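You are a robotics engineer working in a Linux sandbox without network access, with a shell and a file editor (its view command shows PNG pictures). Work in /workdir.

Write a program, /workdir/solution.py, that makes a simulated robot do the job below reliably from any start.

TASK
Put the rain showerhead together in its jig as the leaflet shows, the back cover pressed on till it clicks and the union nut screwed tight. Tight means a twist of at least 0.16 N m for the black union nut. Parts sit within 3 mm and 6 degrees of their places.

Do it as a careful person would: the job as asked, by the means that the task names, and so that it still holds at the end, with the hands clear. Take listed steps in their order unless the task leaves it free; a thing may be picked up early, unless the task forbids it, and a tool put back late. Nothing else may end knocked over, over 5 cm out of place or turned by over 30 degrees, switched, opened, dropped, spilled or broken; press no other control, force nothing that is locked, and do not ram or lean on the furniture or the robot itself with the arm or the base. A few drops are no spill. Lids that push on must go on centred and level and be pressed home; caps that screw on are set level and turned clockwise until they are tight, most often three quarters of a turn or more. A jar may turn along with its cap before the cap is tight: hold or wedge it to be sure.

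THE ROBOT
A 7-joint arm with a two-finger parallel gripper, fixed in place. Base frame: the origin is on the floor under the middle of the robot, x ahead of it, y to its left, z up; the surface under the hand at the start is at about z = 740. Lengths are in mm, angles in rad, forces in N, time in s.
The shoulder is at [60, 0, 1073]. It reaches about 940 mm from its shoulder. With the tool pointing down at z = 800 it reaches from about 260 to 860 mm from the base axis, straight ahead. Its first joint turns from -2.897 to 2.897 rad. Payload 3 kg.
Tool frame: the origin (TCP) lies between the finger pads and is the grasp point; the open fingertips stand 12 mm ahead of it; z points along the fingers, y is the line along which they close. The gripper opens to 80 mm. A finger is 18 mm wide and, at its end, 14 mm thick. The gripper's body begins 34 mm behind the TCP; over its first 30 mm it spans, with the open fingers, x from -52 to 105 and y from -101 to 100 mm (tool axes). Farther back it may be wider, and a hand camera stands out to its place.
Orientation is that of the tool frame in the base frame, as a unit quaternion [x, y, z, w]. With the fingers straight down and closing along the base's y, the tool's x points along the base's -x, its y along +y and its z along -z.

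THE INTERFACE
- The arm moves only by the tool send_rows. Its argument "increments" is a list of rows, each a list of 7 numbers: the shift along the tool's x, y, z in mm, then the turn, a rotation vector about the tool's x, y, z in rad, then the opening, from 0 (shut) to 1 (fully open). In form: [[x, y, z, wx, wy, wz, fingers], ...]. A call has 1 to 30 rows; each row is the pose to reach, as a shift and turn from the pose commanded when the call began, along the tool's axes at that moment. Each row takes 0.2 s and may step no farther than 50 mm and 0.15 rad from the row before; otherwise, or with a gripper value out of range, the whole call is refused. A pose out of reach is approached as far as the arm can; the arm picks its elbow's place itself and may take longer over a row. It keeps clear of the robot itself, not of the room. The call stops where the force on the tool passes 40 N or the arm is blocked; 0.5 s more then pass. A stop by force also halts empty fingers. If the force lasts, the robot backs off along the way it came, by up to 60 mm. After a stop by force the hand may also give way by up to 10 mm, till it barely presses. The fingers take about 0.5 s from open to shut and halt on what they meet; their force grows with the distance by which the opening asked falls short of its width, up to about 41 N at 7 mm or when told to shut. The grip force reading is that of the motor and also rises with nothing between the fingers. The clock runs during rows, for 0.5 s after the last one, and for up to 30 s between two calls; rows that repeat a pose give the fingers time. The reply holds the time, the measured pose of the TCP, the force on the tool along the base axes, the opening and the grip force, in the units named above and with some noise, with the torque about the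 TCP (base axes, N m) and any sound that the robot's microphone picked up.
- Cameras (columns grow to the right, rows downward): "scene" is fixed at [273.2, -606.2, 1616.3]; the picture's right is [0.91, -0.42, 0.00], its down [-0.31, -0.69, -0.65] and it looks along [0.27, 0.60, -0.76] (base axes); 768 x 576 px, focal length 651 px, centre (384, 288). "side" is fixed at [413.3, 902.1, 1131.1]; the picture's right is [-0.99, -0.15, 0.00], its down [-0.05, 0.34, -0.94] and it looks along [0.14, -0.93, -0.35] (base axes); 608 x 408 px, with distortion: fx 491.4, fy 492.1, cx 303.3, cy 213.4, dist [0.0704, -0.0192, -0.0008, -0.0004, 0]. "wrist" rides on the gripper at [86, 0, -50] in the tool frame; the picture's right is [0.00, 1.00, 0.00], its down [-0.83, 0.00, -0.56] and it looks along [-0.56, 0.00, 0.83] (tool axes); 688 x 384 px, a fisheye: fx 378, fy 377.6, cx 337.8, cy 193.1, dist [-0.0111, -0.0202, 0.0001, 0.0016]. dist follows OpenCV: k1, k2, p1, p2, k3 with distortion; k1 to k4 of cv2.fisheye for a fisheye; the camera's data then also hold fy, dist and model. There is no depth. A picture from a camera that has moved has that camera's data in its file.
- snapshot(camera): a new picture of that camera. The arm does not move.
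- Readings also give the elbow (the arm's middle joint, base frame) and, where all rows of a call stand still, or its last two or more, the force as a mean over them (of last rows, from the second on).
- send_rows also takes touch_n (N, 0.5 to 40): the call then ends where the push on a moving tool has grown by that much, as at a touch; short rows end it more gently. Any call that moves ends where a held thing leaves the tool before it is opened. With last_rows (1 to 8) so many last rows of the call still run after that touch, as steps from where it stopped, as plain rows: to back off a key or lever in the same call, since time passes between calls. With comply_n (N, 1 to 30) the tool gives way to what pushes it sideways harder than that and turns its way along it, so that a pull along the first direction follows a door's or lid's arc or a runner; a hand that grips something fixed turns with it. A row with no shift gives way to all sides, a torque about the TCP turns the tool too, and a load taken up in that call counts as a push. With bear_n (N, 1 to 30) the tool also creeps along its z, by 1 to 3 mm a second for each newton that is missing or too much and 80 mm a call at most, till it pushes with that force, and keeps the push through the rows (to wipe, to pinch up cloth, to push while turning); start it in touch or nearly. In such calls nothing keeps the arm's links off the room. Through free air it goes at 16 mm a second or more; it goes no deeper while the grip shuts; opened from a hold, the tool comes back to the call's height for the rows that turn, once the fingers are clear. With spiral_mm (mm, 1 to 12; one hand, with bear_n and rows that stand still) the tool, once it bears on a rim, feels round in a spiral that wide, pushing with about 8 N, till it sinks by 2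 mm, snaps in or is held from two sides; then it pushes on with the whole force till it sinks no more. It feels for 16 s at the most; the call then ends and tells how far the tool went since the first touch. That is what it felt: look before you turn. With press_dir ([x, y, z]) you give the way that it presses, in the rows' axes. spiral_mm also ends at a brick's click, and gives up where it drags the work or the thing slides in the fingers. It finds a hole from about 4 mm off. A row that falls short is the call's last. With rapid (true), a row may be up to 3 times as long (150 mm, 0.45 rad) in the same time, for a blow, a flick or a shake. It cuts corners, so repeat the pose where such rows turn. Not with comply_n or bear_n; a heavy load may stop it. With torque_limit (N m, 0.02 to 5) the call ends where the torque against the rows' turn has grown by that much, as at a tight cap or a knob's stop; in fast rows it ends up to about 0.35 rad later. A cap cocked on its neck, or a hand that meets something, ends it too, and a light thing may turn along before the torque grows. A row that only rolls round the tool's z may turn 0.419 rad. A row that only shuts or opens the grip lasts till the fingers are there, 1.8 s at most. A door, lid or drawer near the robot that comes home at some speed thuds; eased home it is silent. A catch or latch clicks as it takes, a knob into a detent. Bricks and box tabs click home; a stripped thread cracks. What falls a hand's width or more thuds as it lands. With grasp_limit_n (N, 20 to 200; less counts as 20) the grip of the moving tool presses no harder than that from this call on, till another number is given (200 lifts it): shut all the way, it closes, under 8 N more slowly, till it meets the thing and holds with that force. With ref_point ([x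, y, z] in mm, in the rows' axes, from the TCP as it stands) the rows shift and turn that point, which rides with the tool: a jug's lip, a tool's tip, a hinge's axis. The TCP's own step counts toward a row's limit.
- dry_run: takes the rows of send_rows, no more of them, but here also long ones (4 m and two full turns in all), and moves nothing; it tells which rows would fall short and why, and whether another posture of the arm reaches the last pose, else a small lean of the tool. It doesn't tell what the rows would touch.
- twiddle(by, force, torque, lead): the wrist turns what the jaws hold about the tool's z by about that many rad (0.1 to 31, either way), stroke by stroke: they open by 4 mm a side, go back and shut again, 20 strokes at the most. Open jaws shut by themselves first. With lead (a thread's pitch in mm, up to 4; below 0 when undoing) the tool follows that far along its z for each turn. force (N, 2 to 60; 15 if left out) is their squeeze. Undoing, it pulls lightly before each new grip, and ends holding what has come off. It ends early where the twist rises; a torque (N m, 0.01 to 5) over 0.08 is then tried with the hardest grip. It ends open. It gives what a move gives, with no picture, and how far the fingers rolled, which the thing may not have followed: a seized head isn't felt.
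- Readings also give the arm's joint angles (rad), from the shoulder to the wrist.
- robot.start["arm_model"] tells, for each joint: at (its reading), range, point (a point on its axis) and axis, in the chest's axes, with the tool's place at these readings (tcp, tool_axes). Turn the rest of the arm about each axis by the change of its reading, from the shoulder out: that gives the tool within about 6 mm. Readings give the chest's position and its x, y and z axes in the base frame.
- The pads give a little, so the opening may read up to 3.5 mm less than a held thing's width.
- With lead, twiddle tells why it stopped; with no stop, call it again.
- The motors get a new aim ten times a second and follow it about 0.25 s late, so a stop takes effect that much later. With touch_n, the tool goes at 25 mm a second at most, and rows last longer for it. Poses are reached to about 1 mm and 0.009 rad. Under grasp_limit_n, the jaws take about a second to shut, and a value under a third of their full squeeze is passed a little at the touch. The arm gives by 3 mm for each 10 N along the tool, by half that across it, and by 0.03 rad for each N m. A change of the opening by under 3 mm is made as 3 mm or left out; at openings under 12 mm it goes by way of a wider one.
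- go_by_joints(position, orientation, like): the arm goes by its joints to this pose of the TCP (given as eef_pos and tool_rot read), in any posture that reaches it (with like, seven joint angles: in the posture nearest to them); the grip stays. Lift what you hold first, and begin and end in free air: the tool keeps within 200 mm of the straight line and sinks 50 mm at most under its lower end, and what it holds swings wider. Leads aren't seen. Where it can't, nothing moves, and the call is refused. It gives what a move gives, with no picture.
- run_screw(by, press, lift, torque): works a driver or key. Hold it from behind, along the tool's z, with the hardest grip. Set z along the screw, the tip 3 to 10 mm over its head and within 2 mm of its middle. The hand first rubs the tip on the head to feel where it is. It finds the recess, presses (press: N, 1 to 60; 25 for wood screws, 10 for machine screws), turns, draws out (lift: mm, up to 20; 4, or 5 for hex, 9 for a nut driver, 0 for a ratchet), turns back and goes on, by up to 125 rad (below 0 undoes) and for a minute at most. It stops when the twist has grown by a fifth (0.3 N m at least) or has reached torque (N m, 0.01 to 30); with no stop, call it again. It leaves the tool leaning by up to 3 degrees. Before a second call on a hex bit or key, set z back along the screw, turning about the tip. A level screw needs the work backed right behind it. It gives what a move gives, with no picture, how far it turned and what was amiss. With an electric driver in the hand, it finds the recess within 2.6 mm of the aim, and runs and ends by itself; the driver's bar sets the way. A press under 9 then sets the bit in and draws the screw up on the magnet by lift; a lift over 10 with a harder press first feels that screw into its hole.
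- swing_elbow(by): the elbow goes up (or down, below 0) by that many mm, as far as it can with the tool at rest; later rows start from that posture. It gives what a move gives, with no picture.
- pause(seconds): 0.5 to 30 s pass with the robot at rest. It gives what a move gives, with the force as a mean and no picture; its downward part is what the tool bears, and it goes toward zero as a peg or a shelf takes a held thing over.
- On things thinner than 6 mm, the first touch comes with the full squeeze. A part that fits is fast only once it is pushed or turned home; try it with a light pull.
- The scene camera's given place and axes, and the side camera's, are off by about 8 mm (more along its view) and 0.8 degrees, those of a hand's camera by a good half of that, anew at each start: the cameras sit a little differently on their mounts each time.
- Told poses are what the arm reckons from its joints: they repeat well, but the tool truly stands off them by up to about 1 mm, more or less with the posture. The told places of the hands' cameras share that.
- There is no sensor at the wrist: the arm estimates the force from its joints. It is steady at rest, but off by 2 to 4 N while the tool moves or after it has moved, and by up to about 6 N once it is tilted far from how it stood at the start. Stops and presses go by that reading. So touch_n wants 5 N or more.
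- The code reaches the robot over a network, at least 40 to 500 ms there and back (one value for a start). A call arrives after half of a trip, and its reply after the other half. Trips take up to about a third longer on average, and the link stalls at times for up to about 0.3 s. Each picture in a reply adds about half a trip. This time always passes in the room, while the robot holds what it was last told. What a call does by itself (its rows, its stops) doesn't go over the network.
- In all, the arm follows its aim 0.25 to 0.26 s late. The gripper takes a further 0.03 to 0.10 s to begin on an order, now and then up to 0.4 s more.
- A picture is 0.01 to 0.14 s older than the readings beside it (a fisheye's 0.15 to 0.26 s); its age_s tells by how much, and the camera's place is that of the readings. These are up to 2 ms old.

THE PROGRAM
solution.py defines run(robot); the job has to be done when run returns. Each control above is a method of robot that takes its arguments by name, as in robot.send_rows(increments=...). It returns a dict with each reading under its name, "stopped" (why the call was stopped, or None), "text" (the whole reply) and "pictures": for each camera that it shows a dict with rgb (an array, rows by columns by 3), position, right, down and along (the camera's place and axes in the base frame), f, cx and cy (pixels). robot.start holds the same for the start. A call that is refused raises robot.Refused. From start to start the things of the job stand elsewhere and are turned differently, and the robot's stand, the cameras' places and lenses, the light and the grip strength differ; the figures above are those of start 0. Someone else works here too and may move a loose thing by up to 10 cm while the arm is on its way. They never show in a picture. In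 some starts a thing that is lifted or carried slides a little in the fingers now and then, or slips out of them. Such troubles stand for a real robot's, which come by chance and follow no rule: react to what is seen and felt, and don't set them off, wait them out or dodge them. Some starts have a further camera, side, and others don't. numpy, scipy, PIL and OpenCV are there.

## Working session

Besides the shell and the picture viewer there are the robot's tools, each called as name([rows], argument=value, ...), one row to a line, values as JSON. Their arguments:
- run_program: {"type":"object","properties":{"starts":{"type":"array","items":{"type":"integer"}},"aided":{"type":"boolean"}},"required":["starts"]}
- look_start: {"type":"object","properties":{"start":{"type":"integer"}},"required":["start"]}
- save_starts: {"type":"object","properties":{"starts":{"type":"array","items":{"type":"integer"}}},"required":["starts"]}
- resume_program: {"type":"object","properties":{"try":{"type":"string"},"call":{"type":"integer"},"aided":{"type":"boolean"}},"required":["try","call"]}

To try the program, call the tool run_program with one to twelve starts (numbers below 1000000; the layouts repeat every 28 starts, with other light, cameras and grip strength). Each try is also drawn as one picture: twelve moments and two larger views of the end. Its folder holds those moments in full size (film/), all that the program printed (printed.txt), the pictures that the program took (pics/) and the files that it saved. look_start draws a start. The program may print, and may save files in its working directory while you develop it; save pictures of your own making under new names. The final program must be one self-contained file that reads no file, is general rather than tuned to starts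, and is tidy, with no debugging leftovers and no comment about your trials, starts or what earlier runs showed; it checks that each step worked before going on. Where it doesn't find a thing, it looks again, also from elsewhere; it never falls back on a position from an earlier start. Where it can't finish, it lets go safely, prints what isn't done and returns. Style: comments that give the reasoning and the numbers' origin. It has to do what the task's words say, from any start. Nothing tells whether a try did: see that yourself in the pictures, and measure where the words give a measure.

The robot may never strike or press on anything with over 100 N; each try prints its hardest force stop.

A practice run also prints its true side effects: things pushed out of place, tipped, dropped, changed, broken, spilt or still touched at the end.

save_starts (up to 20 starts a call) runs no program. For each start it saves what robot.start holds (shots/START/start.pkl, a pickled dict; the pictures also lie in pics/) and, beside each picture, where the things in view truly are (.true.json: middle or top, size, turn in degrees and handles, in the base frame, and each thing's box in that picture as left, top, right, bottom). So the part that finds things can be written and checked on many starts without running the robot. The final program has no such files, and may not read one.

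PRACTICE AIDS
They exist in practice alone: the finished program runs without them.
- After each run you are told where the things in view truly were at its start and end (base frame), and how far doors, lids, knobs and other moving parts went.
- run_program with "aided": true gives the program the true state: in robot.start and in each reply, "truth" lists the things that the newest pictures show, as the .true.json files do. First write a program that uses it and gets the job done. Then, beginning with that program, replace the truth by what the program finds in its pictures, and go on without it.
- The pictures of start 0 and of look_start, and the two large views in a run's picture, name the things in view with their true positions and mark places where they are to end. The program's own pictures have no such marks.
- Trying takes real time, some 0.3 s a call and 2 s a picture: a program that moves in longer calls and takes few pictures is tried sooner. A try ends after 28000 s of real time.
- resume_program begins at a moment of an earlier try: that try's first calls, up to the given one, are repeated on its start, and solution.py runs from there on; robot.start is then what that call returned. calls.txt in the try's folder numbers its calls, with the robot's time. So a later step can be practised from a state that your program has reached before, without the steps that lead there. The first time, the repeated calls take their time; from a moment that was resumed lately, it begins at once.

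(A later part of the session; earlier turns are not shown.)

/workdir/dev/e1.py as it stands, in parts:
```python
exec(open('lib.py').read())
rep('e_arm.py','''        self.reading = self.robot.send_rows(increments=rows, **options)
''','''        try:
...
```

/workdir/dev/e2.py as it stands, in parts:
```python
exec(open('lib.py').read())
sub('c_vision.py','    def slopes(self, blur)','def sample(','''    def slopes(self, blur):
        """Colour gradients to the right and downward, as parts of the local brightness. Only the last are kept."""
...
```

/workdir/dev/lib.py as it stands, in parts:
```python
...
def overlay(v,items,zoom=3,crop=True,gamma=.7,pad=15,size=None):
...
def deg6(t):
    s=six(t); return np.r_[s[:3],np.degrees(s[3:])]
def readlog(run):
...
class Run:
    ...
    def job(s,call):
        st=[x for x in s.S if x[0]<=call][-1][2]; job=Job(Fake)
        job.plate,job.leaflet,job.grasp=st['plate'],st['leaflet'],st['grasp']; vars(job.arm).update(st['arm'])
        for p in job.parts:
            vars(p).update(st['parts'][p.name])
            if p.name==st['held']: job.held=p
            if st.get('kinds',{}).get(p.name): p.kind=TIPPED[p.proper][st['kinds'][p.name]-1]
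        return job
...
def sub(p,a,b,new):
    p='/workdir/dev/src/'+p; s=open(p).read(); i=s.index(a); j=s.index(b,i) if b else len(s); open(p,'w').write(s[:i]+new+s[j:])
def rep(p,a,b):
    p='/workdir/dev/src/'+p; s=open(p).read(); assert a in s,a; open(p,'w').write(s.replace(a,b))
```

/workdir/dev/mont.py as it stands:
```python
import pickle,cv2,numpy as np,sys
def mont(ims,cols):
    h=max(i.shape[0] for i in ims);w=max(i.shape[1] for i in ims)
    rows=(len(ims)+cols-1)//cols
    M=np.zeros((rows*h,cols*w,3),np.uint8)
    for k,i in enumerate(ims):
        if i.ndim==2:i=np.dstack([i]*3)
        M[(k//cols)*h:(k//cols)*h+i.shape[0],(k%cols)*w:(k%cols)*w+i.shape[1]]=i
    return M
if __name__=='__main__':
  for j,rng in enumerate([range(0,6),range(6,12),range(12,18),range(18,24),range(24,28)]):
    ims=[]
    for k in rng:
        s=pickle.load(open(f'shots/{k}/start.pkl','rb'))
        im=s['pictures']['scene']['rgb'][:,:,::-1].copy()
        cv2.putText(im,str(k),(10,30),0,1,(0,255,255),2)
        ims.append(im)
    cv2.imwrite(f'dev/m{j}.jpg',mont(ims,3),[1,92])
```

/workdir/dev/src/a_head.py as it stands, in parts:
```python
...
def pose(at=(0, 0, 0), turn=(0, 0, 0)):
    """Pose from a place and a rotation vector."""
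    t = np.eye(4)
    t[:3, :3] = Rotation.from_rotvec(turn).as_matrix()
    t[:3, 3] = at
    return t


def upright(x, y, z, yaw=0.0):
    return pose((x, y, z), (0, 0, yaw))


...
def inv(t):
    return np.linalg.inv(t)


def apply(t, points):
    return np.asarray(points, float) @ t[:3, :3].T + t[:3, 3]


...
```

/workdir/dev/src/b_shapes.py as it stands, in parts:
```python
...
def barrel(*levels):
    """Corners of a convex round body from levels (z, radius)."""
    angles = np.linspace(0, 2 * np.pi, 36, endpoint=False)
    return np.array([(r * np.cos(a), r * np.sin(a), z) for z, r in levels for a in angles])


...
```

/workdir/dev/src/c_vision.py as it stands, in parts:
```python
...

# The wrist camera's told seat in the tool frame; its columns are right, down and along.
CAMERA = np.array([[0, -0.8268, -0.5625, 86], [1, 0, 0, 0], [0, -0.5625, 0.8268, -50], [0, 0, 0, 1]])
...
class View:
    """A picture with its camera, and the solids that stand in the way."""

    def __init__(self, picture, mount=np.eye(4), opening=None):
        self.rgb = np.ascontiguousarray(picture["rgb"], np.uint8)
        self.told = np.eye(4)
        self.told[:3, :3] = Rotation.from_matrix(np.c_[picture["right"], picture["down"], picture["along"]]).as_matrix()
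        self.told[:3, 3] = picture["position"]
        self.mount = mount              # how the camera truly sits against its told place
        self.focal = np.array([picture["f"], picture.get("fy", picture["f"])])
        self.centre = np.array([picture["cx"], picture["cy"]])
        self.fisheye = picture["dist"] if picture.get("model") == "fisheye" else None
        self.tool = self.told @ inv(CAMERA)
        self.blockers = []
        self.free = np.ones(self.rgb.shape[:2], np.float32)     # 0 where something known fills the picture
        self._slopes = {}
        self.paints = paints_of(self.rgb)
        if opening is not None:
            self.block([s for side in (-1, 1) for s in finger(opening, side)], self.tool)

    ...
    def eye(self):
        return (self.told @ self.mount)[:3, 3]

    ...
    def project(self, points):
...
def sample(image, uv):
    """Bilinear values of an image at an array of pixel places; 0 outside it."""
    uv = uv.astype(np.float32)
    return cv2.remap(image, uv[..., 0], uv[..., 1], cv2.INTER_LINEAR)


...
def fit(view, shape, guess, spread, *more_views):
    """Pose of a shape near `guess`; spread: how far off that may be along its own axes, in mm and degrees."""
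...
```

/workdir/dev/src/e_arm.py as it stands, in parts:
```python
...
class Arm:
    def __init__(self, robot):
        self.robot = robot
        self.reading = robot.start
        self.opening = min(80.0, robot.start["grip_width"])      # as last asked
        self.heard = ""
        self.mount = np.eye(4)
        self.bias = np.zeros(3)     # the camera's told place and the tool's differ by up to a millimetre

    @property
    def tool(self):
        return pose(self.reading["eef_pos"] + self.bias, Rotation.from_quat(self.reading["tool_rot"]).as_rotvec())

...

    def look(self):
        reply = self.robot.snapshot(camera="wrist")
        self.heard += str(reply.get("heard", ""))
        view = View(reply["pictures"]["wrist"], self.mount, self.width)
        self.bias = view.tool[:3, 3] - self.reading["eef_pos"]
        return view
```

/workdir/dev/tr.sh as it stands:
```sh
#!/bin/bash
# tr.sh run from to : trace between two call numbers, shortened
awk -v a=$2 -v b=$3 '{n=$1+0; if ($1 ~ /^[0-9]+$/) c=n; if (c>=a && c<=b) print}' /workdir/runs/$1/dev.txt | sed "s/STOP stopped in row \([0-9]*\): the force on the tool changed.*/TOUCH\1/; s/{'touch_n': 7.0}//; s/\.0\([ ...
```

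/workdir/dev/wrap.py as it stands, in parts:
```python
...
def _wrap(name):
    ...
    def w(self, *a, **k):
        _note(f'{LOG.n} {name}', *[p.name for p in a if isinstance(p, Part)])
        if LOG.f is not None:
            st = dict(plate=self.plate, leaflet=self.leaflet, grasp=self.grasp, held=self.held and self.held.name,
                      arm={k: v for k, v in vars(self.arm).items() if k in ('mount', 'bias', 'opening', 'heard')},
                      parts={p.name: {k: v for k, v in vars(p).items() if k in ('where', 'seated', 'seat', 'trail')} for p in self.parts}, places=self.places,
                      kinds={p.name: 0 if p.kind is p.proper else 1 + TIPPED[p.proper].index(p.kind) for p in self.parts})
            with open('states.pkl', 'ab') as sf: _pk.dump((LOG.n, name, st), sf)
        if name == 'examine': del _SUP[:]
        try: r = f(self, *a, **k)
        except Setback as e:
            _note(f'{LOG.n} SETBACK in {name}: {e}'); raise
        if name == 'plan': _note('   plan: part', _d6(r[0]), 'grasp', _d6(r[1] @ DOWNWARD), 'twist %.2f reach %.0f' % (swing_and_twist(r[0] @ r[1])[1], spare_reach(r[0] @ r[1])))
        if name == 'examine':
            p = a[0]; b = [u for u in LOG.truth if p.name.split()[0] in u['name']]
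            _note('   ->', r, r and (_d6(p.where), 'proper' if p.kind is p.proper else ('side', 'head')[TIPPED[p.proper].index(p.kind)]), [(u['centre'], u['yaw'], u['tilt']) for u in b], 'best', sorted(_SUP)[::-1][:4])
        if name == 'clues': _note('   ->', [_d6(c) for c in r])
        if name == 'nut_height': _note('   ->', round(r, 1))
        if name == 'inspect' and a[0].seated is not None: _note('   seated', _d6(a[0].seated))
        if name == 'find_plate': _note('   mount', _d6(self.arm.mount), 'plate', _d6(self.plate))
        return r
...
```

```bash
cd /workdir/dev; ./tr.sh 047_start40 26 100 200 | grep -v "move<settle"; ./tr.sh 047_start40 326 340 120
```

```text
 26 t=54 move<travel<look_from n=12 p=[516.7,-373.3,1074.4] F=[0.3,1,2.6] w=80.1/0.1 
 28 t=56 move<unwind<survey n=5 p=[418.9,-303.2,1104.7] F=[1.3,-1.2,1.2] w=80.1/0.1 
29 take blue strip 3
29 plan blue strip 3
 plan: part [734.8 265.2 740.0 0.0 0.0 83.3] grasp [-22.0 0.0 21.3 -14.0 0.0 0] twist 1.13 reach 126
 30 t=92 move<travel<look_from n=20 p=[616.1,73.7,902] F=[-0.7,-1.7,1.7] w=18.5/0.0 
 31 t=95 move<travel<look_from n=10 p=[705.7,247.8,859.2] F=[-1.7,-2.7,2.1] w=18.5/0.0 
 32 FIT follow_up s=0.88 d=[0.5 -0.3 -0.5 -0.0 0.0 -0.1] est [735.1,265.7,747] true blue [734,266,747] -97.0 0 [740,755]
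 33 t=98 move<travel<look_from n=7 p=[730.6,241.6,800] F=[-0.4,-1.9,2.7] w=18.5/0.0 
 34 FIT follow_up s=0.87 d=[-0.1 0.4 0.4 -0.0 0.0 0] est [734.7,265.7,747.4] true blue [734,266,747] -97.0 0 [740,755]
 36 t=101 lower<take n=7 p=[729.8,241.3,765.5] F=[-0.4,-2.4,1.6] w=18.5/0.0 
 37 t=103 grip<take n=2 p=[730.5,241.9,766] F=[0.9,-1.9,3] w=0.0/26.2 
37 SETBACK in take: the blue strip 3 is not in the hand
37 recover
 38 t=104 grip<recover n=2 p=[730.6,241.6,765.6] F=[-0.4,-3.1,4] w=5.9/0.3 
 39 t=105 recover<assemble n=2 p=[730,241.4,815.3] F=[-0.2,-2.5,2] w=5.9/0.1 
39 take blue strip 3
39 track_down blue strip 3
 40 t=108 move<travel<look_from n=14 p=[725.7,248.3,977.6] F=[-0.9,0.3,1.7] w=79.8/0.0 
41 clues blue strip 3
 -> ['[747.7 262.6 740.0 0.0 0.0 84]']
41 examine blue strip 3
 42 t=114 move<travel<look_from n=20 p=[706.1,266.9,904.7] F=[-0.8,-4.4,2.6] w=79.8/0.1 
 43 t=116 move<travel<look_from n=5 p=[704.3,269.9,865.1] F=[-1.4,-4.5,2.1] w=79.8/0.0 
 45 t=121 move<travel<look_from n=20 p=[708.9,270.1,867.4] F=[0.4,-1.4,1.8] w=79.8/0.1 
 46 t=124 move<travel<look_from n=10 p=[711,269.9,867.6] F=[-0.2,-1,2.5] w=79.8/0.2 
 -> True ('[747.4 264.6 740.0 0.0 0.0 82]','proper') [([746,265,747],-98,0),([634,211,747],-119,0)] best [0.85,0.85,0.85,0.85]
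47 plan blue strip 3
 plan: part [747.4 264.6 740.0 0.0 0.0 82] grasp [-44.0 0.0 22.1 -14.0 -6.0 -0.7] twist 1.13 reach 134
 48 t=135 move<travel<look_from n=19 p=[712.7,215.4,857.2] F=[-0.1,-2.3,2.3] w=18.2/0.0 
 49 FIT follow_up s=0.89 d=[0.4 -0.2 -0.4 -0.0 0.0 -0.1] est [747.6,265,747.1] true blue [746,265,747] -98.0 0 [740,755]
 50 t=137 move<travel<look_from n=7 p=[739.4,218.8,800.8] F=[-0.1,-1.8,2.6] w=18.2/0.1 
 51 FIT follow_up s=0.92 d=[-0.3 0.4 0.3 -0.0 0.0 -0.1] est [747.2,264.7,747.4] true blue [746,265,747] -98.0 0 [740,755]
 53 t=141 lower<take n=7 p=[738.6,218.7,766] F=[0.4,-2.6,2.1] w=18.2/0.1 
 54 t=142 grip<take n=2 p=[738.5,218.7,765.7] F=[0.3,-2.6,2.1] w=8.8/38.4 
54 put blue strip 3
 55 t=147 move<travel<put n=20 p=[633.7,-49.1,822.1] F=[1.3,0.4,2.5] w=8.8/38.4 
 56 t=149 move<travel<put n=5 p=[618,-92.1,808] F=[-0.6,-1.9,2.3] w=8.8/37.5 
 57 FIT check_grip s=0.34 d=[-1.3 0.8 0.1 0.3 0.0 -1.2] est [618.3,-46.2,788.9] true blue [616,-45,790] -89.0 15 [779,801]
 57 FIT check_grip s=0.34 d=[-1.2 1.0 2.9 0.3 0.1 -1.1] est [618.1,-46,788.7] true blue [616,-45,790] -89.0 15 [779,801]
 57 FIT check_grip s=0.54 d=[-0.5 1.0 -8.4 11.6 6.9 -2.2] est [619.7,-44.5,780.3] true blue [616,-45,790] -89.0 15 [779,801]
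 57 FIT measure_head s=1.00 d=[0.1 0.3 -0.1 -0.0 0.0 0] 
 60 t=154 lower<sink_to<put n=6 p=[616.6,-94,783.9] F=[1.6,-1.5,1.9] w=8.8/38.2 TOUCH6
 61 t=155 grip<let_go<put n=2 p=[616.6,-94.3,784.6] F=[0,-2.4,3.4] w=12.6/0.1 
 62 t=156 move<let_go<put n=5 p=[616.1,-93.8,844.7] F=[0.3,-2.7,2.3] w=12.6/0.0 
62 inspect blue strip 3
 63 t=159 move<travel<look_from n=8 p=[646,-68.2,875.2] F=[0,-1,2.2] w=12.6/0.1 
 64 FIT measure_head s=1.00 d=[-0.6 -0.6 -0.1 -0.0 0.0 0.1] 
 64 FIT inspect s=0.76 d=[0.6 2.8 0.7 2.6 -0.2 2.2] est [618.3,-44.1,762.1] true blue [617,-45,764] -88.0 10 [754,775]
 65 t=164 move<travel<look_from n=19 p=[623,-48.5,874.6] F=[0.7,-0.7,1.6] w=12.6/0.2 
 66 FIT measure_head s=0.99 d=[0.3 0.3 0.0 -0.0 0.0 -0] 
 66 FIT inspect s=0.43 d=[0.4 1.3 -0.2 4.0 -0.7 2.6] est [619.7,-44.1,761.2] true blue [617,-45,764] -88.0 10 [754,775]
66 recover
 67 t=165 grip<recover n=2 p=[622.9,-48.6,874.6] F=[0.7,-0.6,1.6] w=18.5/0.0 
 68 t=166 recover<assemble n=2 p=[622.2,-49.2,925.3] F=[0.3,-0.6,2] w=18.5/0.0 
68 inspect blue strip 3
 69 t=168 move<travel<look_from n=6 p=[621,-46,874.1] F=[-0.1,-1.6,1.1] w=18.5/0.1 
 70 FIT measure_head s=0.99 d=[-0.1 -0.6 0.1 -0.0 0.0 0] 
 70 FIT inspect s=0.40 d=[-0.1 1.2 -0.2 4.1 -0.4 2.4] est [620.3,-44.7,761.2] true blue [617,-45,764] -88.0 10 [754,775]
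 71 t=173 move<travel<look_from n=19 p=[643.1,-65.1,875.1] F=[0.4,-0.8,1.2] w=18.5/0.1 
 72 FIT measure_head s=1.00 d=[-0.1 0.1 -0.1 -0.0 0.0 -0] 
 72 FIT inspect s=0.76 d=[0.6 2.7 0.7 3.0 -0.6 2.2] est [618.5,-44.1,762.1] true blue [617,-45,764] -88.0 10 [754,775]
72 take blue strip 3
72 track_down blue strip 3
 73 t=178 move<travel<look_from n=18 p=[657.3,-27.5,974.7] F=[1.1,1.9,0.6] w=79.4/0.0 
74 clues blue strip 3
 -> ['[618.6 -45.3 740.0 0.0 0.0 92.4]']
74 examine blue strip 3
 75 t=182 move<travel<look_from n=11 p=[659.9,-48.3,865.7] F=[-0.9,2.4,-0.1] w=79.4/0.1 
 77 t=186 move<travel<look_from n=11 p=[581.3,-42.7,867.4] F=[-0.1,-1.1,2.1] w=79.4/0.1 
 -> True ('[617.8 -44.9 757.2 6.8 6.6 92.4]','proper') [([617,-45,764],-88,10),([634,211,747],-119,0)] best [0.82,0.81,0.81,0.81]
78 plan blue strip 3
 plan: part [617.8 -44.9 757.2 6.8 6.6 92.4] grasp [-22.0 0.0 19.8 0.0 0.0 0] twist 1.72 reach 203
 79 t=193 move<travel<look_from n=19 p=[632.5,-66.2,874.4] F=[0.3,0.5,1.7] w=18.5/0.0 
 80 FIT follow_up s=0.84 d=[-0.6 0.1 0.6 -0.0 0.0 -0] est [619,-45.4,765.2] true blue [617,-45,764] -88.0 10 [754,775]
 81 t=195 move<travel<look_from n=7 p=[620.8,-69.4,815.9] F=[1.6,0.5,2] w=18.5/0.0 
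 82 FIT follow_up s=0.80 d=[-0.4 0.2 0.2 -0.0 0.0 0.1] est [618.8,-45.9,765.5] true blue [617,-45,764] -88.0 10 [754,775]
 85 t=200 lower<take n=8 p=[621.6,-70.6,781.3] F=[-0.5,0.5,1.6] w=18.5/0.1 
 86 t=201 grip<take n=2 p=[621.6,-70.6,781.3] F=[-0.1,0.6,1.7] w=8.4/38.3 
86 put blue strip 3
 87 t=204 move<travel<put n=8 p=[620.5,-68.9,805.3] F=[-0.1,-1.1,1.3] w=8.4/37.9 
 88 FIT check_grip s=0.90 d=[0.7 0.1 -0.3 0.7 -0.2 -0.1] est [621.6,-43.4,788.7] true blue [620,-43,788] -90.0 1 [780,796]
 88 FIT check_grip s=0.94 d=[0.6 0.1 2.0 0.8 0.4 -0.1] est [621.6,-43.4,788] true blue [620,-43,788] -90.0 1 [780,796]
 88 FIT check_grip s=0.94 d=[0.6 0.2 -1.0 0.8 0.4 -0.1] est [621.6,-43.4,787.9] true blue [620,-43,788] -90.0 1 [780,796]
 88 FIT measure_head s=1.00 d=[0.1 0.1 0.0 -0.0 0.0 -0] 
 90 t=208 lower<sink_to<put n=6 p=[620.1,-69.9,779.3] F=[0.2,-0.2,3.6] w=8.4/38.2 TOUCH6
 91 t=209 grip<let_go<put n=2 p=[619.5,-70.6,779.3] F=[0.3,-0.7,2.1] w=12.2/0.0 
 92 t=210 move<let_go<put n=5 p=[619.2,-70,838.6] F=[0.2,-0.5,1.4] w=12.2/0.0 
92 inspect blue strip 3
 93 t=212 move<travel<look_from n=6 p=[644.7,-67.3,875.2] F=[-1.2,-0.9,2.9] w=12.2/0.1 
 94 FIT measure_head s=1.00 d=[0.2 0.0 -0.0 -0.0 0.0 0] 
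 94 FIT inspect s=0.81 d=[0.4 -0.1 0.3 -0.4 0.3 0.1] est [620.7,-43.9,761.7] true blue [620,-44,761] -90.0 0 [754,769]
 seated [0.4 23.9 4.0 0.0 0.0 0.1]
94 take blue strip 2
94 plan blue strip 2
 plan: part [633.8 211.2 740.0 0.0 0.0 61.1] grasp [-22.0 0.0 19.8 0.0 0.0 0] twist 0.77 reach 201
 95 t=216 move<travel<look_from n=12 p=[622.3,189.2,860.2] F=[0.2,0,2.2] w=18.5/0.0 
 96 FIT follow_up s=0.86 d=[0.6 -0.7 0.2 -0.0 0.0 0] est [634.7,211.3,747.7] true blue [634,211,747] -119.0 0 [740,755]
 97 t=219 move<travel<look_from n=7 p=[621.6,190.5,799.2] F=[0.1,0.5,2.1] w=18.5/0.1 
 98 FIT follow_up s=0.91 d=[0.3 -0.0 -0.0 -0.0 0.0 -0.1] est [634.9,211.6,747.7] true blue [634,211,747] -119.0 0 [740,755]
 100 t=223 lower<take n=8 p=[622,189.8,763.6] F=[-0.8,-0.6,2.5] w=18.5/0.1 
 326 t=672 move<settle<turn_nut n=2 p=[641.5,-43.8,827.5] F=[-0.5,-0.9,1.8] w=54.2/0.1 
 327 t=673 grip<turn_nut<tighten_nut n=2 p=[641.6,-43.8,827.6] F=[-0.5,0,1.5] w=40.6/37.7 
 328 t=675 turn_nut<tighten_nut n=20 {'torque_limit': 0.35} p=[640.9,-43.2,827.7] F=[0.1,0,2.7] w=40.2/36.1 STOP stopped
 329 t=676 grip<turn_nut<tighten_nut n=2 p=[640.9,-43.2,827.7] F=[-0.2,-0.8,2.3] w=54.2/0.2 
 330 t=677 grip<turn_nut<tighten_nut n=2 p=[640.9,-43.2,827.7] F=[-0.2,-0.8,2.4] w=54.2/0.0 
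 331 t=678 move<turn_nut<tighten_nut n=3 p=[641,-43.4,828] F=[-0.1,-0.7,1.2] w=54.2/0.0 
 332 t=680 grip<turn_nut<tighten_nut n=2 p=[641.1,-43.5,828.1] F=[0,-0.3,1.4] w=41.3/37.7 
 333 t=682 turn_nut<tighten_nut n=20 {'torque_limit': 0.55} p=[641.2,-43.6,828] F=[-0.4,-0.8,1.7] w=41.3/37.3 STOP stopp
 334 t=683 grip<turn_nut<tighten_nut n=2 p=[641.2,-43.6,828] F=[-0.7,-1.4,1.2] w=54.2/0.0 
334 nut_height
 335 t=684 move<nut_height<tighten_nut n=2 p=[640.5,-43.8,861.2] F=[0.6,-0.5,1.2] w=54.2/0.1 
 336 t=685 grip<nut_height<tighten_nut n=2 p=[640.5,-43.9,861.2] F=[0.5,-0.5,1.1] w=27.3/0.1 
 337 t=688 lower<nut_height<tighten_nut n=9 p=[641,-44.2,843.7] F=[0.3,-1,2] w=27.3/0.1 
 338 t=689 move<nut_height<tighten_nut n=2 p=[640.8,-43.2,861.2] F=[0.4,-0.2,0.9] w=27.3/0.1 
 -> -3.6
 339 t=690 move<withdraw n=4 p=[640.3,-43.5,964.8] F=[-0.9,0,2.6] w=27.3/0.0 
```

```bash
cd /workdir/dev; ./tr.sh 047_start39 172 192 200 | grep -v "move<settle"
```

```text
 173 t=317 lower<take n=8 p=[787.9,-253.2,756.5] F=[-0.5,1.2,1.1] w=31.9/0.1 
 174 t=318 grip<take n=2 p=[787.9,-253.1,756.3] F=[-0.6,1.1,1.1] w=16.7/2.7 
174 put strainer washer
 175 t=323 move<travel<put n=20 p=[661.2,-156.9,846.7] F=[-0.4,-0.4,0.9] w=16.7/2.8 
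 176 t=325 move<travel<put n=4 p=[642.6,-144.5,855] F=[-1.2,1,0.3] w=16.7/2.5 
 177 FIT check_grip s=1.00 d=[-0.2 -0.0 0.0 -0.0 0.2 0] est [642.8,-145.3,844] true red [643,-145,844] 99.0 0 [839,849]
 177 FIT check_grip s=1.00 d=[-0.2 -0.0 3.0 -0.0 0.2 0] est [642.8,-145.3,844] true red [643,-145,844] 99.0 0 [839,849]
 177 FIT check_grip s=1.00 d=[-0.5 -0.0 0.2 -0.0 0.6 -0] est [642.5,-145.3,844.2] true red [643,-145,844] 99.0 0 [839,849]
 177 FIT measure_head s=0.74 d=[-0.2 0.6 -0.0 0.0 0.0 -0.1] 
 181 t=330 lower<sink_to<put n=5 p=[643,-143,825.9] F=[-0.5,-0.1,1.3] w=16.7/2.6 TOUCH5
 182 t=331 grip<let_go<put n=2 p=[643,-143,825.9] F=[-0.4,0,1.1] w=27.7/0.0 
 183 t=333 move<let_go<put n=5 p=[643.3,-143.5,885.5] F=[-0.7,0.9,-0.2] w=27.7/0.1 
183 inspect strainer washer
 184 t=335 move<travel<look_from n=10 p=[680.7,-132.9,871.8] F=[-0.3,1.9,1.5] w=27.7/0.1 
 185 FIT measure_head s=0.56 d=[0.0 0.0 0.1 -0.0 0.0 0.1] 
 185 FIT inspect s=0.31 d=[-0.7 -0.2 0.2 -0.0 0.0 -0] est [642.8,-144.6,803.5] true red [643,-144,814] 98.0 17 [806,822]
 186 t=340 move<travel<look_from n=19 p=[631.5,-107.3,871.5] F=[-0.1,2.4,0.1] w=27.7/0.0 
 187 FIT measure_head s=0.56 d=[0.3 -0.5 0.1 -0.0 0.0 -0.1] 
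 187 FIT inspect s=0.35 d=[-0.3 1.2 0.3 -0.0 -0.1 0] est [643.1,-143.5,803.6] true red [643,-144,814] 98.0 17 [806,822]
187 recover
 188 t=342 grip<recover n=2 p=[631.5,-107.3,871.5] F=[-0.1,2.3,0.1] w=33.8/0.1 
 189 t=343 recover<assemble n=2 p=[631.2,-107.1,920.7] F=[1.5,0.6,0.3] w=33.8/0.0 
189 inspect strainer washer
 190 t=345 move<travel<look_from n=6 p=[634.5,-106.7,871.6] F=[1.1,2.4,0.3] w=33.8/0.1 
 191 FIT measure_head s=0.54 d=[0.0 -0.1 0.1 -0.0 0.0 0] 
 191 FIT inspect s=0.49 d=[-1.0 -0.3 0.3 0.0 -0.2 0] est [642.8,-145.3,803.6] true red [643,-144,814] 98.0 17 [806,822]
 seated [-0.6 0.9 48.0 0.0 0.0 -75]
191 take ball joint
191 plan ball joint
 plan: part [487.5 -427.9 740.0 0.0 0.0 -15] grasp [0.0 0.0 44.0 0.0 0.0 0] twist 0.46 reach 196
 192 t=350 move<travel<look_from n=20 p=[486.9,-427.3,879.5] F=[-0.5,-0.4,-0.7] w=33.8/0.0 
```

```bash
cd /workdir/dev; cat > t23.py <<'EOF'
exec(open('/workdir/dev/lib.py').read())
for d in sorted(glob.glob('/workdir/runs/047*')+glob.glob('/workdir/runs/034*')+glob.glob('/workdir/runs/032*')):
    run=os.path.basename(d); L=readlog(run); rows=[]; W=[]
    for n,k,r in L:
        if 'eef_pos' in r: T=pose(r['eef_pos'],Rotation.from_quat(r['tool_rot']).as_rotvec())
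        p=(r.get('pictures') or {}).get('wrist')
        if p:
            told=np.eye(4); told[:3,:3]=Rotation.from_matrix(np.c_[p['right'],p['down'],p['along']]).as_matrix(); told[:3,3]=p['position']
            rows.append(deg6(inv(T)@told@inv(CAMERA))); W.append((told@inv(CAMERA))[:3,3]-T[:3,3])
    rows=np.array(rows);W=np.array(W); print(run[4:],'start',rows[0][:3],'tool',rows.mean(0)[:3],rows.std(0)[:3].round(1),'rot',rows.mean(0)[3:].round(1),'world',W.mean(0).round(1),W.std(0).round(1))
EOF
python t23.py
```

```text
start20 start [1.27 0.28 0.32] tool [0.59 0.35 0.01] [0.7 0.6 0.2] rot [ 0.  0. -0.] world [-1.1  0.3  0.1] [0.2 0.2 0.2]
start21 start [ 0.28  1.21 -0.14] tool [ 0.1   0.61 -0.14] [0.7 0.5 0.2] rot [ 0.  -0.  -0.1] world [-0.4  0.9  0.1] [0.2 0.2 0.2]
start22 start [0.96 0.33 0.1 ] tool [ 0.09  0.43 -0.14] [0.6 0.4 0.2] rot [-0.   0.   0.1] world [-0.8  0.3  0.1] [0.2 0.2 0.2]
start23 start [-0.22 -0.63  0.14] tool [ 0.64 -0.42 -0.17] [0.5 0.6 0.2] rot [-0.1 -0.1  0. ] world [ 0.3 -1.   0.2] [0.3 0.2 0.2]
start24 start [-0.21 -0.44 -0.15] tool [ 0.41 -0.33 -0.13] [0.4 0.5 0.2] rot [ 0.   0.  -0.1] world [-0.2 -0.7  0.1] [0.2 0.2 0.2]
start25 start [-0.1   0.99  0.2 ] tool [ 0.34  0.61 -0.01] [0.7 0.5 0.2] rot [0. 0. 0.] world [0.1 1.  0. ] [0.2 0.2 0.2]
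start26 start [-0.38 -0.65 -0.34] tool [ 0.04 -0.47 -0.32] [0.5 0.3 0.2] rot [-0.  -0.   0.1] world [ 0.5 -0.4  0.3] [0.2 0.2 0.2]
start27 start [-0.01 -0.55 -0.41] tool [ 0.33 -0.49 -0.22] [0.5 0.3 0.2] rot [0. 0. 0.] world [ 0.1 -0.8  0.2] [0.2 0.2 0.2]
start20 start [1.27 0.28 0.32] tool [ 0.44  0.68 -0.03] [0.7 0.5 0.2] rot [-0.  0. -0.] world [-1.1  0.3  0. ] [0.2 0.2 0.2]
start21 start [ 0.28  1.21 -0.14] tool [ 0.06  0.65 -0.17] [0.6 0.5 0.2] rot [ 0.  -0.  -0.1] world [-0.4  0.9  0.1] [0.2 0.2 0.1]
start28 start [ 0.64 -0.7  -0.13] tool [ 0.63 -0.2  -0.07] [0.4 0.6 0.2] rot [-0.  0. -0.] world [-0.4 -0.8  0.1] [0.2 0.2 0.2]
start29 start [ 0.89 -0.84  0.18] tool [ 0.92  0.14 -0.05] [0.5 0.6 0.2] rot [ 0.1 -0.   0. ] world [-0.9 -0.7  0.1] [0.2 0.2 0.2]
start30 start [ 0.7  -0.59 -0.03] tool [ 0.72 -0.19 -0.17] [0.3 0.6 0.2] rot [-0.1 -0.   0. ] world [-0.6 -0.7  0.2] [0.2 0.2 0.2]
start31 start [-0.44  0.78  0.  ] tool [-0.3   0.15 -0.06] [0.4 0.8 0.2] rot [-0.  0. -0.] world [0.6 0.7 0. ] [0.2 0.2 0.2]
start32 start [ 0.67  0.36 -0.28] tool [ 0.18  0.52 -0.15] [0.6 0.4 0.2] rot [-0.1  0.   0.1] world [-0.6  0.5  0.1] [0.2 0.2 0.2]
start33 start [1.11 0.62 0.59] tool [ 0.    0.71 -0.11] [0.7 0.6 0.3] rot [-0.1  0.   0. ] world [-1.   0.5  0.1] [0.2 0.2 0.2]
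start34 start [ 1.4  -0.28  0.07] tool [ 0.83  0.26 -0.09] [0.5 0.6 0.2] rot [-0.1  0.   0. ] world [-1.1 -0.4  0.1] [0.2 0.2 0.2]
start35 start [ 1.08  0.21 -0.12] tool [ 0.5   0.34 -0.04] [0.6 0.4 0.2] rot [-0.1  0.   0.2] world [-0.9  0.3  0.1] [0.3 0.2 0.2]
start36 start [ 0.28  1.07 -0.03] tool [ 0.08  0.49 -0.12] [0.5 0.4 0.2] rot [ 0.  0. -0.] world [-0.1  0.8  0.1] [0.2 0.2 0.1]
start37 start [-0.54  0.49  0.  ] tool [-0.35 -0.39 -0.11] [0.7 0.5 0.2] rot [-0.  0.  0.] world [0.8 0.5 0.1] [0.3 0.2 0.2]
start38 start [ 1.01  0.52 -0.08] tool [ 0.63  0.5  -0.11] [0.5 0.4 0.2] rot [-0.   0.1 -0. ] world [-1.   0.2  0.1] [0.2 0.2 0.2]
start39 start [-0.49 -1.09 -0.01] tool [ 0.09 -0.52 -0.15] [0.7 0.5 0.2] rot [-0.  -0.  -0.1] world [ 0.5 -0.8  0.1] [0.1 0.3 0.2]
start40 start [-3.75 -0.2   4.11] tool [-3.1  -0.5   4.08] [0.7 0.5 0.3] rot [0.1 0.  0. ] world [ 2.3  0.6 -4.2] [1.3 1.4 0.4]
start41 start [-0.5   0.51 -0.11] tool [-0.38 -0.06 -0.19] [0.4 0.6 0.2] rot [ 0.  -0.   0.1] world [0.7 0.3 0.2] [0.2 0.2 0.2]
```

```bash
cd /workdir/dev; cat > t24.py <<'EOF'
exec(open('/workdir/dev/lib.py').read())
for run in ('047_start40','047_start41'):
    L=readlog(run); r=L[0][2]; print(r.keys()); print({k:v for k,v in r['pictures']['wrist'].items()}); print(r['text'][:700])
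    print(r['arm_model'].keys(), r['arm_model'].get('tcp'))
EOF
python t24.py; grep -h "   mount" ../runs/047*/dev.txt ../runs/034*/dev.txt
```

```text
dict_keys(['stopped', 'text', 'time', 'eef_pos', 'tool_rot', 'ft_force', 'moment', 'grip_width', 'grip_force', 'joint angles', 'elbow', 'chest position', 'chest axes', 'truth', 'pictures', 'arm_model'])
{'position': array([ 342.1,   78.6, 1086.6]), 'right': array([-0.,  1., -0.]), 'down': array([0.83, 0.  , 0.56]), 'along': array([ 0.56, -0.  , -0.83]), 'f': 378.0, 'cx': 337.8, 'cy': 193.1, 'fy': 377.6, 'dist': array([-0.01, -0.02,  0.  ,  0.  ]), 'model': 'fisheye', 'age_s': 0.202, 'file': '/workdir/runs/047_start40/pics/000_wrist.png'}
time: 0.0
eef_pos: [424.4, 78.8, 1040.8]
tool_rot: [-0.001, 1.0, 0.0, 0.0]
ft_force: [0.0, 0.0, 0.0]
moment: [0.0, 0.0, 0.0]
grip_width: 80.1
grip_force: 0.0
joint angles: [0.204, -0.508, 0.009, 2.658, 0.005, 0.991, 0.208]
elbow: [-19.8, -16.1, 1389.0]
chest position: [-0.0, -0.1, 1072.9]
chest axes: [[1.0, 0.0, 0.0], [0.0, 1.0, 0.0], [0.0, 0.0, 1.0]]
dict_keys(['at', 'range', 'point', 'axis', 'slides', 'tcp', 'tool_axes']) [424.5, 78.9, -32.2]
dict_keys(['stopped', 'text', 'time', 'eef_pos', 'tool_rot', 'ft_force', 'moment', 'grip_width', 'grip_force', 'joint angles', 'elbow', 'chest position', 'chest axes', 'truth', 'pictures', 'arm_model'])
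{'position': array([ 334.9,  243. , 1083.5]), 'right': array([ 0.,  1., -0.]), 'down': array([ 0.83, -0.  ,  0.56]), 'along': array([ 0.56, -0.  , -0.83]), 'f': 378.0, 'cx': 337.8, 'cy': 193.1, 'fy': 377.6, 'dist': array([-0.01, -0.02,  0.  ,  0.  ]), 'model': 'fisheye', 'age_s': 0.204, 'file': '/workdir/runs/047_start41/pics/000_wrist.png'}
time: 0.0
eef_pos: [420.4, 242.4, 1033.4]
tool_rot: [0.0, 1.0, 0.0, 0.0]
ft_force: [0.0, 0.0, 0.0]
moment: [0.0, 0.0, 0.0]
grip_width: 80.0
grip_force: 0.1
joint angles: [0.592, -0.295, 0.002, 2.494, 0.0, 0.942, 0.592]
elbow: [49.1, -7.1, 1398.9]
chest position: [-0.2, -0.1, 1073.0]
chest axes: [[1.0, 0.0, 0.0], [0.0, 1.0, 0.0], [0.0, 0.0, 1.0]]
dict_keys(['at', 'range', 'point', 'axis', 'slides', 'tcp', 'tool_axes']) [420.2, 242.4, -39.5]
   mount [1.7 1.7 0.1 0.1 -0.4 0.0] plate [641.6 105.6 749.9 0.0 0.0 89.8]
   mount [1.0 -0.6 1.2 -0.0 0.5 0.4] plate [640.8 -43.4 750.1 0.0 0.0 89.6]
   mount [0.1 3.2 -3.5 0.1 0.5 -0.3] plate [643.1 -93.4 749.8 0.0 0.0 90.2]
   mount [4.7 4.5 4.3 -0.4 0.4 -0.4] plate [557.3 424.0 749.4 0.0 0.0 134.7]
   mount [0.9 3.3 -10.0 0.0 -0.1 -0.2] plate [642.3 -44.1 750.2 0.0 0.0 90.0]
   mount [2.4 3.8 14.3 0.0 -0.1 0.1] plate [642.4 -143.9 750.2 0.0 0.0 90.0]
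   mount [-0.8 3.6 -16.2 0.2 0.0 0.1] plate [644.4 -44.1 749.9 0.0 0.0 90.1]
   mount [3.2 0.2 1.5 -0.2 -0.3 0.1] plate [643.9 -43.5 750.1 0.0 0.0 89.8]
   mount [-1.6 -0.8 -3.9 -0.1 -0.2 0.1] plate [641.8 206.8 750.2 0.0 0.0 89.8]
   mount [1.5 5.1 -8.3 -0.4 -0.2 -0.1] plate [642.7 -92.9 750.0 0.0 0.0 90.1]
   mount [2.7 4.0 16.3 0.3 0.1 -0.3] plate [642.6 5.5 749.9 0.0 0.0 90.0]
   mount [2.9 -1.0 2.6 -0.1 0.2 0.6] plate [642.0 206.5 750.0 0.0 0.0 89.7]
   mount [4.4 -1.0 1.9 -0.1 0.2 -0.1] plate [642.0 -94.2 749.8 0.0 0.0 89.7]
   mount [-1.2 3.0 -4.5 -0.6 -0.0 0.1] plate [643.5 -143.5 750.0 0.0 0.0 89.9]
   mount [0.1 -2.5 8.2 0.3 0.1 -0.3] plate [642.1 106.9 750.1 0.0 0.0 90.0]
   mount [0.1 4.2 0.7 0.1 0.2 0.3] plate [484.4 495.0 750.2 0.0 0.0 134.5]
```

```bash
cd /workdir/dev; cat > /tmp/ed.py <<'EOF'
exec(open('/workdir/dev/lib.py').read())
rep('c_vision.py',"# The wrist camera's told seat in the tool frame; its columns are right, down and along.","# The wrist camera's nominal seat in the tool frame; its columns are right, down and along.")
rep('c_vision.py','def __init__(self, picture, mount=np.eye(4), opening=None):','def __init__(self, picture, mount=np.eye(4), opening=None, seat=CAMERA):')
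rep('c_vision.py','self.tool = self.told @ inv(CAMERA)','self.tool = self.told @ inv(seat)')
rep('e_arm.py','''        self.bias = np.zeros(3)     # the camera's told place and the tool's differ by up to a millimetre
''','''        self.bias = np.zeros(3)     # the tool's place as the camera's data tell it, less its own reading
        self.seats = np.zeros((0, 6))       # equations for the camera's told seat, three from each picture
''')
sub('e_arm.py','    def look(self):',None,'''    def look(self):
        """A picture from the wrist camera.

        Its told place differs from the nominal one by a shift that turns with the tool, of some mm at most,
        and by a level one of about 1 mm that does not. Pictures in different turns tell the two apart."""
        reply = self.robot.snapshot(camera="wrist")
        self.heard += str(reply.get("heard", ""))
        picture, turn = reply["pictures"]["wrist"], self.tool[:3, :3]
        shift = np.subtract(picture["position"], self.reading["eef_pos"]) - turn @ CAMERA[:3, 3]
        self.seats = np.vstack([self.seats, np.c_[turn, np.eye(3, 2), shift]])
        seat = pose(np.linalg.lstsq(self.seats[:, :5], self.seats[:, 5], rcond=0.1)[0][:3]) @ CAMERA
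        view = View(picture, self.mount, self.width, seat)
        self.bias = view.tool[:3, 3] - self.reading["eef_pos"]
        return view
''')
EOF
python /tmp/ed.py; sed -i "s/if k in ('mount', 'bias', 'opening', 'heard')/if k in ('mount', 'bias', 'opening', 'heard', 'seats')/" wrap.py
cat > t23.py <<'EOF'
exec(open('/workdir/dev/lib.py').read())
for run in ('047_start40','047_start41','047_start37'):
    L=readlog(run); S=np.zeros((0,6)); out=[]
    for n,k,r in L:
        if 'eef_pos' in r: T=pose(r['eef_pos'],Rotation.from_quat(r['tool_rot']).as_rotvec())
        p=(r.get('pictures') or {}).get('wrist')
        if p and n=='snapshot':
            turn=T[:3,:3]; S=np.vstack([S,np.c_[turn,np.eye(3,2),p['position']-T[:3,3]-turn@CAMERA[:3,3]]]); out.append(np.linalg.lstsq(S[:,:5],S[:,5],rcond=.1)[0])
    print(run,*[out[i].round(1) for i in (0,1,5,12,-1)])
EOF
python t23.py
cat > t21.py <<'EOF'
exec(open('/workdir/dev/lib.py').read())
ims=[]
def add(run,c,name):
    R=Run(run); job=R.job(c); v=R.view(c); part=getattr(job,name)
    g=job.plate@upright(*part.seat)
    wh,s=fit(v,part.proper.shape,g,(1,1,.5,1,1,0)); v.name+=f' {s:.2f}'
    uv=v.project(apply(job.plate,(0,0,60))).astype(int); 
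    im=overlay(v,[(part.proper.shape,wh)],zoom=3,crop=False); ims.append(im[3*uv[1]-150:3*uv[1]+150,3*uv[0]-150:3*uv[0]+150])
import re
def calls(run,w): return [int(l.split()[0]) for l in open(f'/workdir/runs/{run}/dev.txt') if 'FIT inspect' in l and 'true '+w in l]
for c in calls('047_start39','red'): add('047_start39',c,'washer')
for r in (34,35,36): add(f'047_start{r}',calls(f'047_start{r}','red')[0],'washer')
for r in (38,34,35,36): add(f'047_start{r}',calls(f'047_start{r}','green')[0],'limiter')
cv2.imwrite('o.png',np.vstack([np.hstack(ims[:5]),np.hstack(ims[5:])]))
EOF
python t21.py; grep -h "FIT inspect" ../runs/0{30,32,34,47}*/dev.txt | grep "true red" | awk '{printf "%s ",$4}'; echo; grep -h "FIT inspect" ../runs/0{30,32,34,47}*/dev.txt | grep "true green" | awk '{printf "%s ",$4}'
```

```text
047_start40 [-3.   0.   4.1  1.  -0.1] [-3.  -0.2  4.2  1.1  0.1] [-2.7 -0.   4.1  1.  -0.1] [-2.7 -0.1  4.2  1.  -0.1] [-2.7  0.   4.1  1.  -0.2]
047_start41 [-0.2  0.4 -0.2  0.2  0.3] [ 0.1  0.4 -0.1  0.5  0.3] [ 0.2  0.2 -0.1  0.8  0.4] [ 0.1  0.1 -0.1  0.8  0.4] [ 0.2  0.1 -0.1  0.8  0.4]
047_start37 [-0.3 -0.1 -0.7  0.5  0.2] [ 0.3 -0.7 -0.   0.8  1.1] [ 0.3 -0.2  0.   1.   0.6] [ 0.3 -0.1 -0.1  1.   0.7] [ 0.2  0.  -0.1  0.9  0.6]
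s=0.76 s=0.82 s=0.83 s=0.72 s=0.87 s=0.74 s=0.77 s=0.70 s=0.71 s=0.64 s=0.84 s=0.57 s=0.93 s=0.78 s=0.56 s=0.61 s=0.60 s=0.68 s=0.72 s=0.80 s=0.64 s=0.68 s=0.80 s=0.61 s=0.87 s=0.73 s=0.68 s=0.66 s=0.31 s=0.35 s=0.49 s=0.75 s=0.59 
s=0.67 s=0.70 s=0.76 s=0.54 s=0.73 s=0.80 s=0.70 s=0.86 s=0.73 s=0.79 s=0.76 s=0.76 s=0.67 s=0.87 s=0.69 s=0.71 s=0.70 s=0.52 s=0.73 s=0.69 s=0.62 s=0.68 s=0.64 s=0.51 s=0.74 s=0.55 s=0.61 s=0.47 s=0.73 s=0.63 s=0.67 
```

View /workdir/dev/o.png

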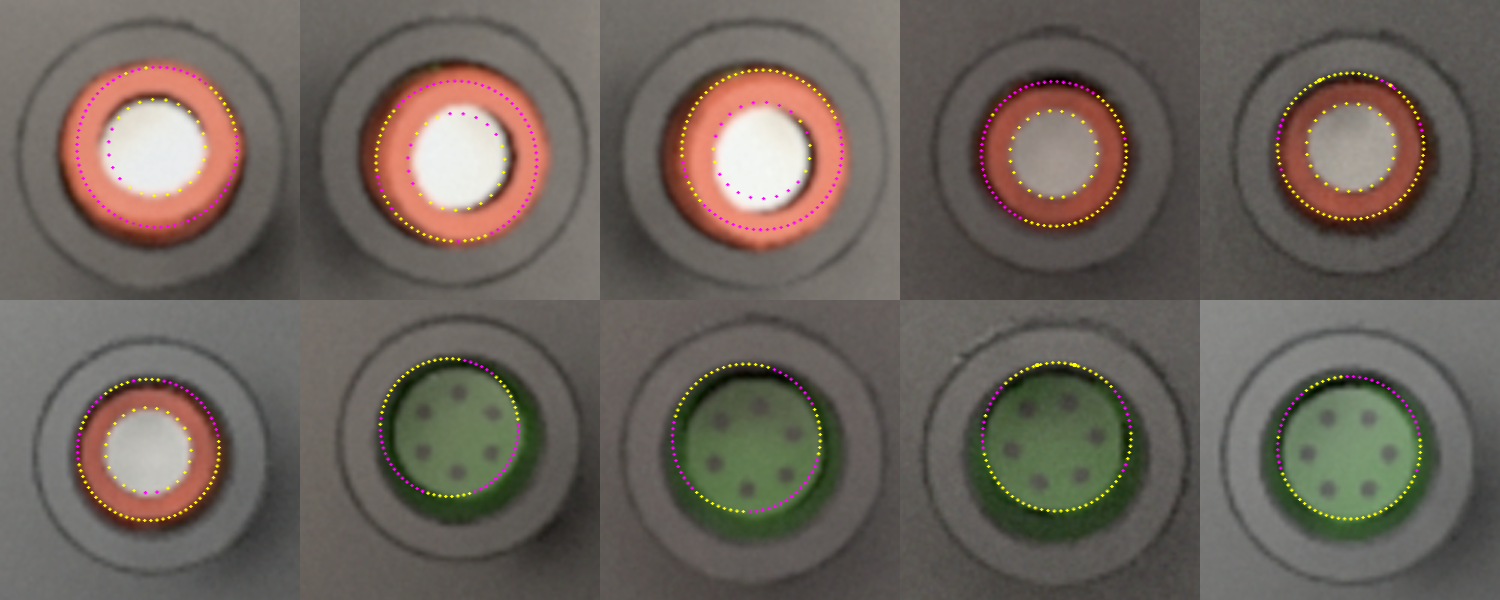

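```bash
cd /workdir/dev; cat > t25.py <<'EOF'
exec(open('/workdir/dev/lib.py').read())
def calls(run,w): return [int(l.split()[0]) for l in open(f'/workdir/runs/{run}/dev.txt') if 'FIT inspect' in l and 'true '+w in l]
out={}
for d in sorted(glob.glob('/workdir/runs/047*')+glob.glob('/workdir/runs/034*')):
    run=os.path.basename(d); R=Run(run)
    for w in ('green','red'):
        for c in calls(run,w)[:1]:
            job=R.job(c); v=R.view(c)
            for part in (job.limiter,job.washer):
                ring=v.project(apply(job.plate@upright(*part.seat),barrel((11,7.4))))
                out.setdefault((w,part.name),[]).append(round(float(sample(np.float32(v.paints[part.proper.paint]),ring[None]).mean()),2))
for k,v in out.items(): print(k,v)
EOF
python t25.py
```

```text
('green', 'flow limiter') [0.5, 0.1, 0.37, 0.05, 0.04, 0.13, 0.28, 0.04, 0.3, 0.31, 0.04, 0.83, 0.33, 0.41, 0.23, 0.21]
('green', 'strainer washer') [0.0, 0.0, 0.0, 0.0, 0.0, 0.0, 0.0, 0.0, 0.0, 0.0, 0.0, 0.0, 0.0, 0.0, 0.0, 0.0]
('red', 'flow limiter') [0.0, 0.0, 0.0, 0.0, 0.0, 0.0, 0.0, 0.0, 0.0, 0.0, 0.0, 0.0, 0.0, 0.0, 0.0, 0.0]
('red', 'strainer washer') [1.0, 1.0, 1.0, 1.0, 1.0, 1.0, 1.0, 1.0, 1.0, 1.0, 1.0, 1.0, 0.84, 1.0, 0.99, 1.0]
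```

```bash
cd /workdir/dev; cat > t25.py <<'EOF'
exec(open('/workdir/dev/lib.py').read())
def calls(run,w): return [int(l.split()[0]) for l in open(f'/workdir/runs/{run}/dev.txt') if 'FIT inspect' in l and 'true '+w in l]
out={}
for d in sorted(glob.glob('/workdir/runs/047*')+glob.glob('/workdir/runs/034*')):
    run=os.path.basename(d); R=Run(run)
    for w in ('green','red'):
        for c in calls(run,w)[:1]:
            job=R.job(c); v=R.view(c); part=job.limiter if w=='green' else job.washer
            ring=v.project(apply(job.plate@upright(*part.seat),barrel((11,7.4))))
            rim=v.project(apply(job.plate,barrel((64,13))))
            a,b=(np.median(sample(np.float32(v.rgb),x[None])[0],0) for x in (ring,rim))
            r,g,bl=np.log(a/b)
            out.setdefault((w,'g-r'),[]).append(round(float(g-r),2)); out.setdefault((w,'chrome'),[]).append(round(float(sample(np.float32(v.paints['chrome']),ring[None]).mean()),2))
for k,v in out.items(): print(k,v)
EOF
python t25.py
```

```text
('green', 'g-r') [0.38, 0.33, 0.39, 0.3, 0.28, 0.31, 0.38, 0.29, 0.33, 0.34, 0.29, 0.49, 0.27, 0.34, 0.36, 0.31]
('green', 'chrome') [0.0, 0.0, 0.0, 0.0, 0.0, 0.0, 0.0, 0.0, 0.0, 0.0, 0.0, 0.0, 0.03, 0.0, 0.0, 0.0]
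('red', 'g-r') [-0.89, -0.81, -0.88, -0.87, -0.8, -0.84, -0.82, -0.84, -0.92, -0.87, -0.81, -0.88, -0.75, -0.65, -0.75, -0.82]
('red', 'chrome') [0.0, 0.0, 0.0, 0.0, 0.0, 0.0, 0.0, 0.0, 0.0, 0.0, 0.0, 0.0, 0.08, 0.0, 0.0, 0.0]
```

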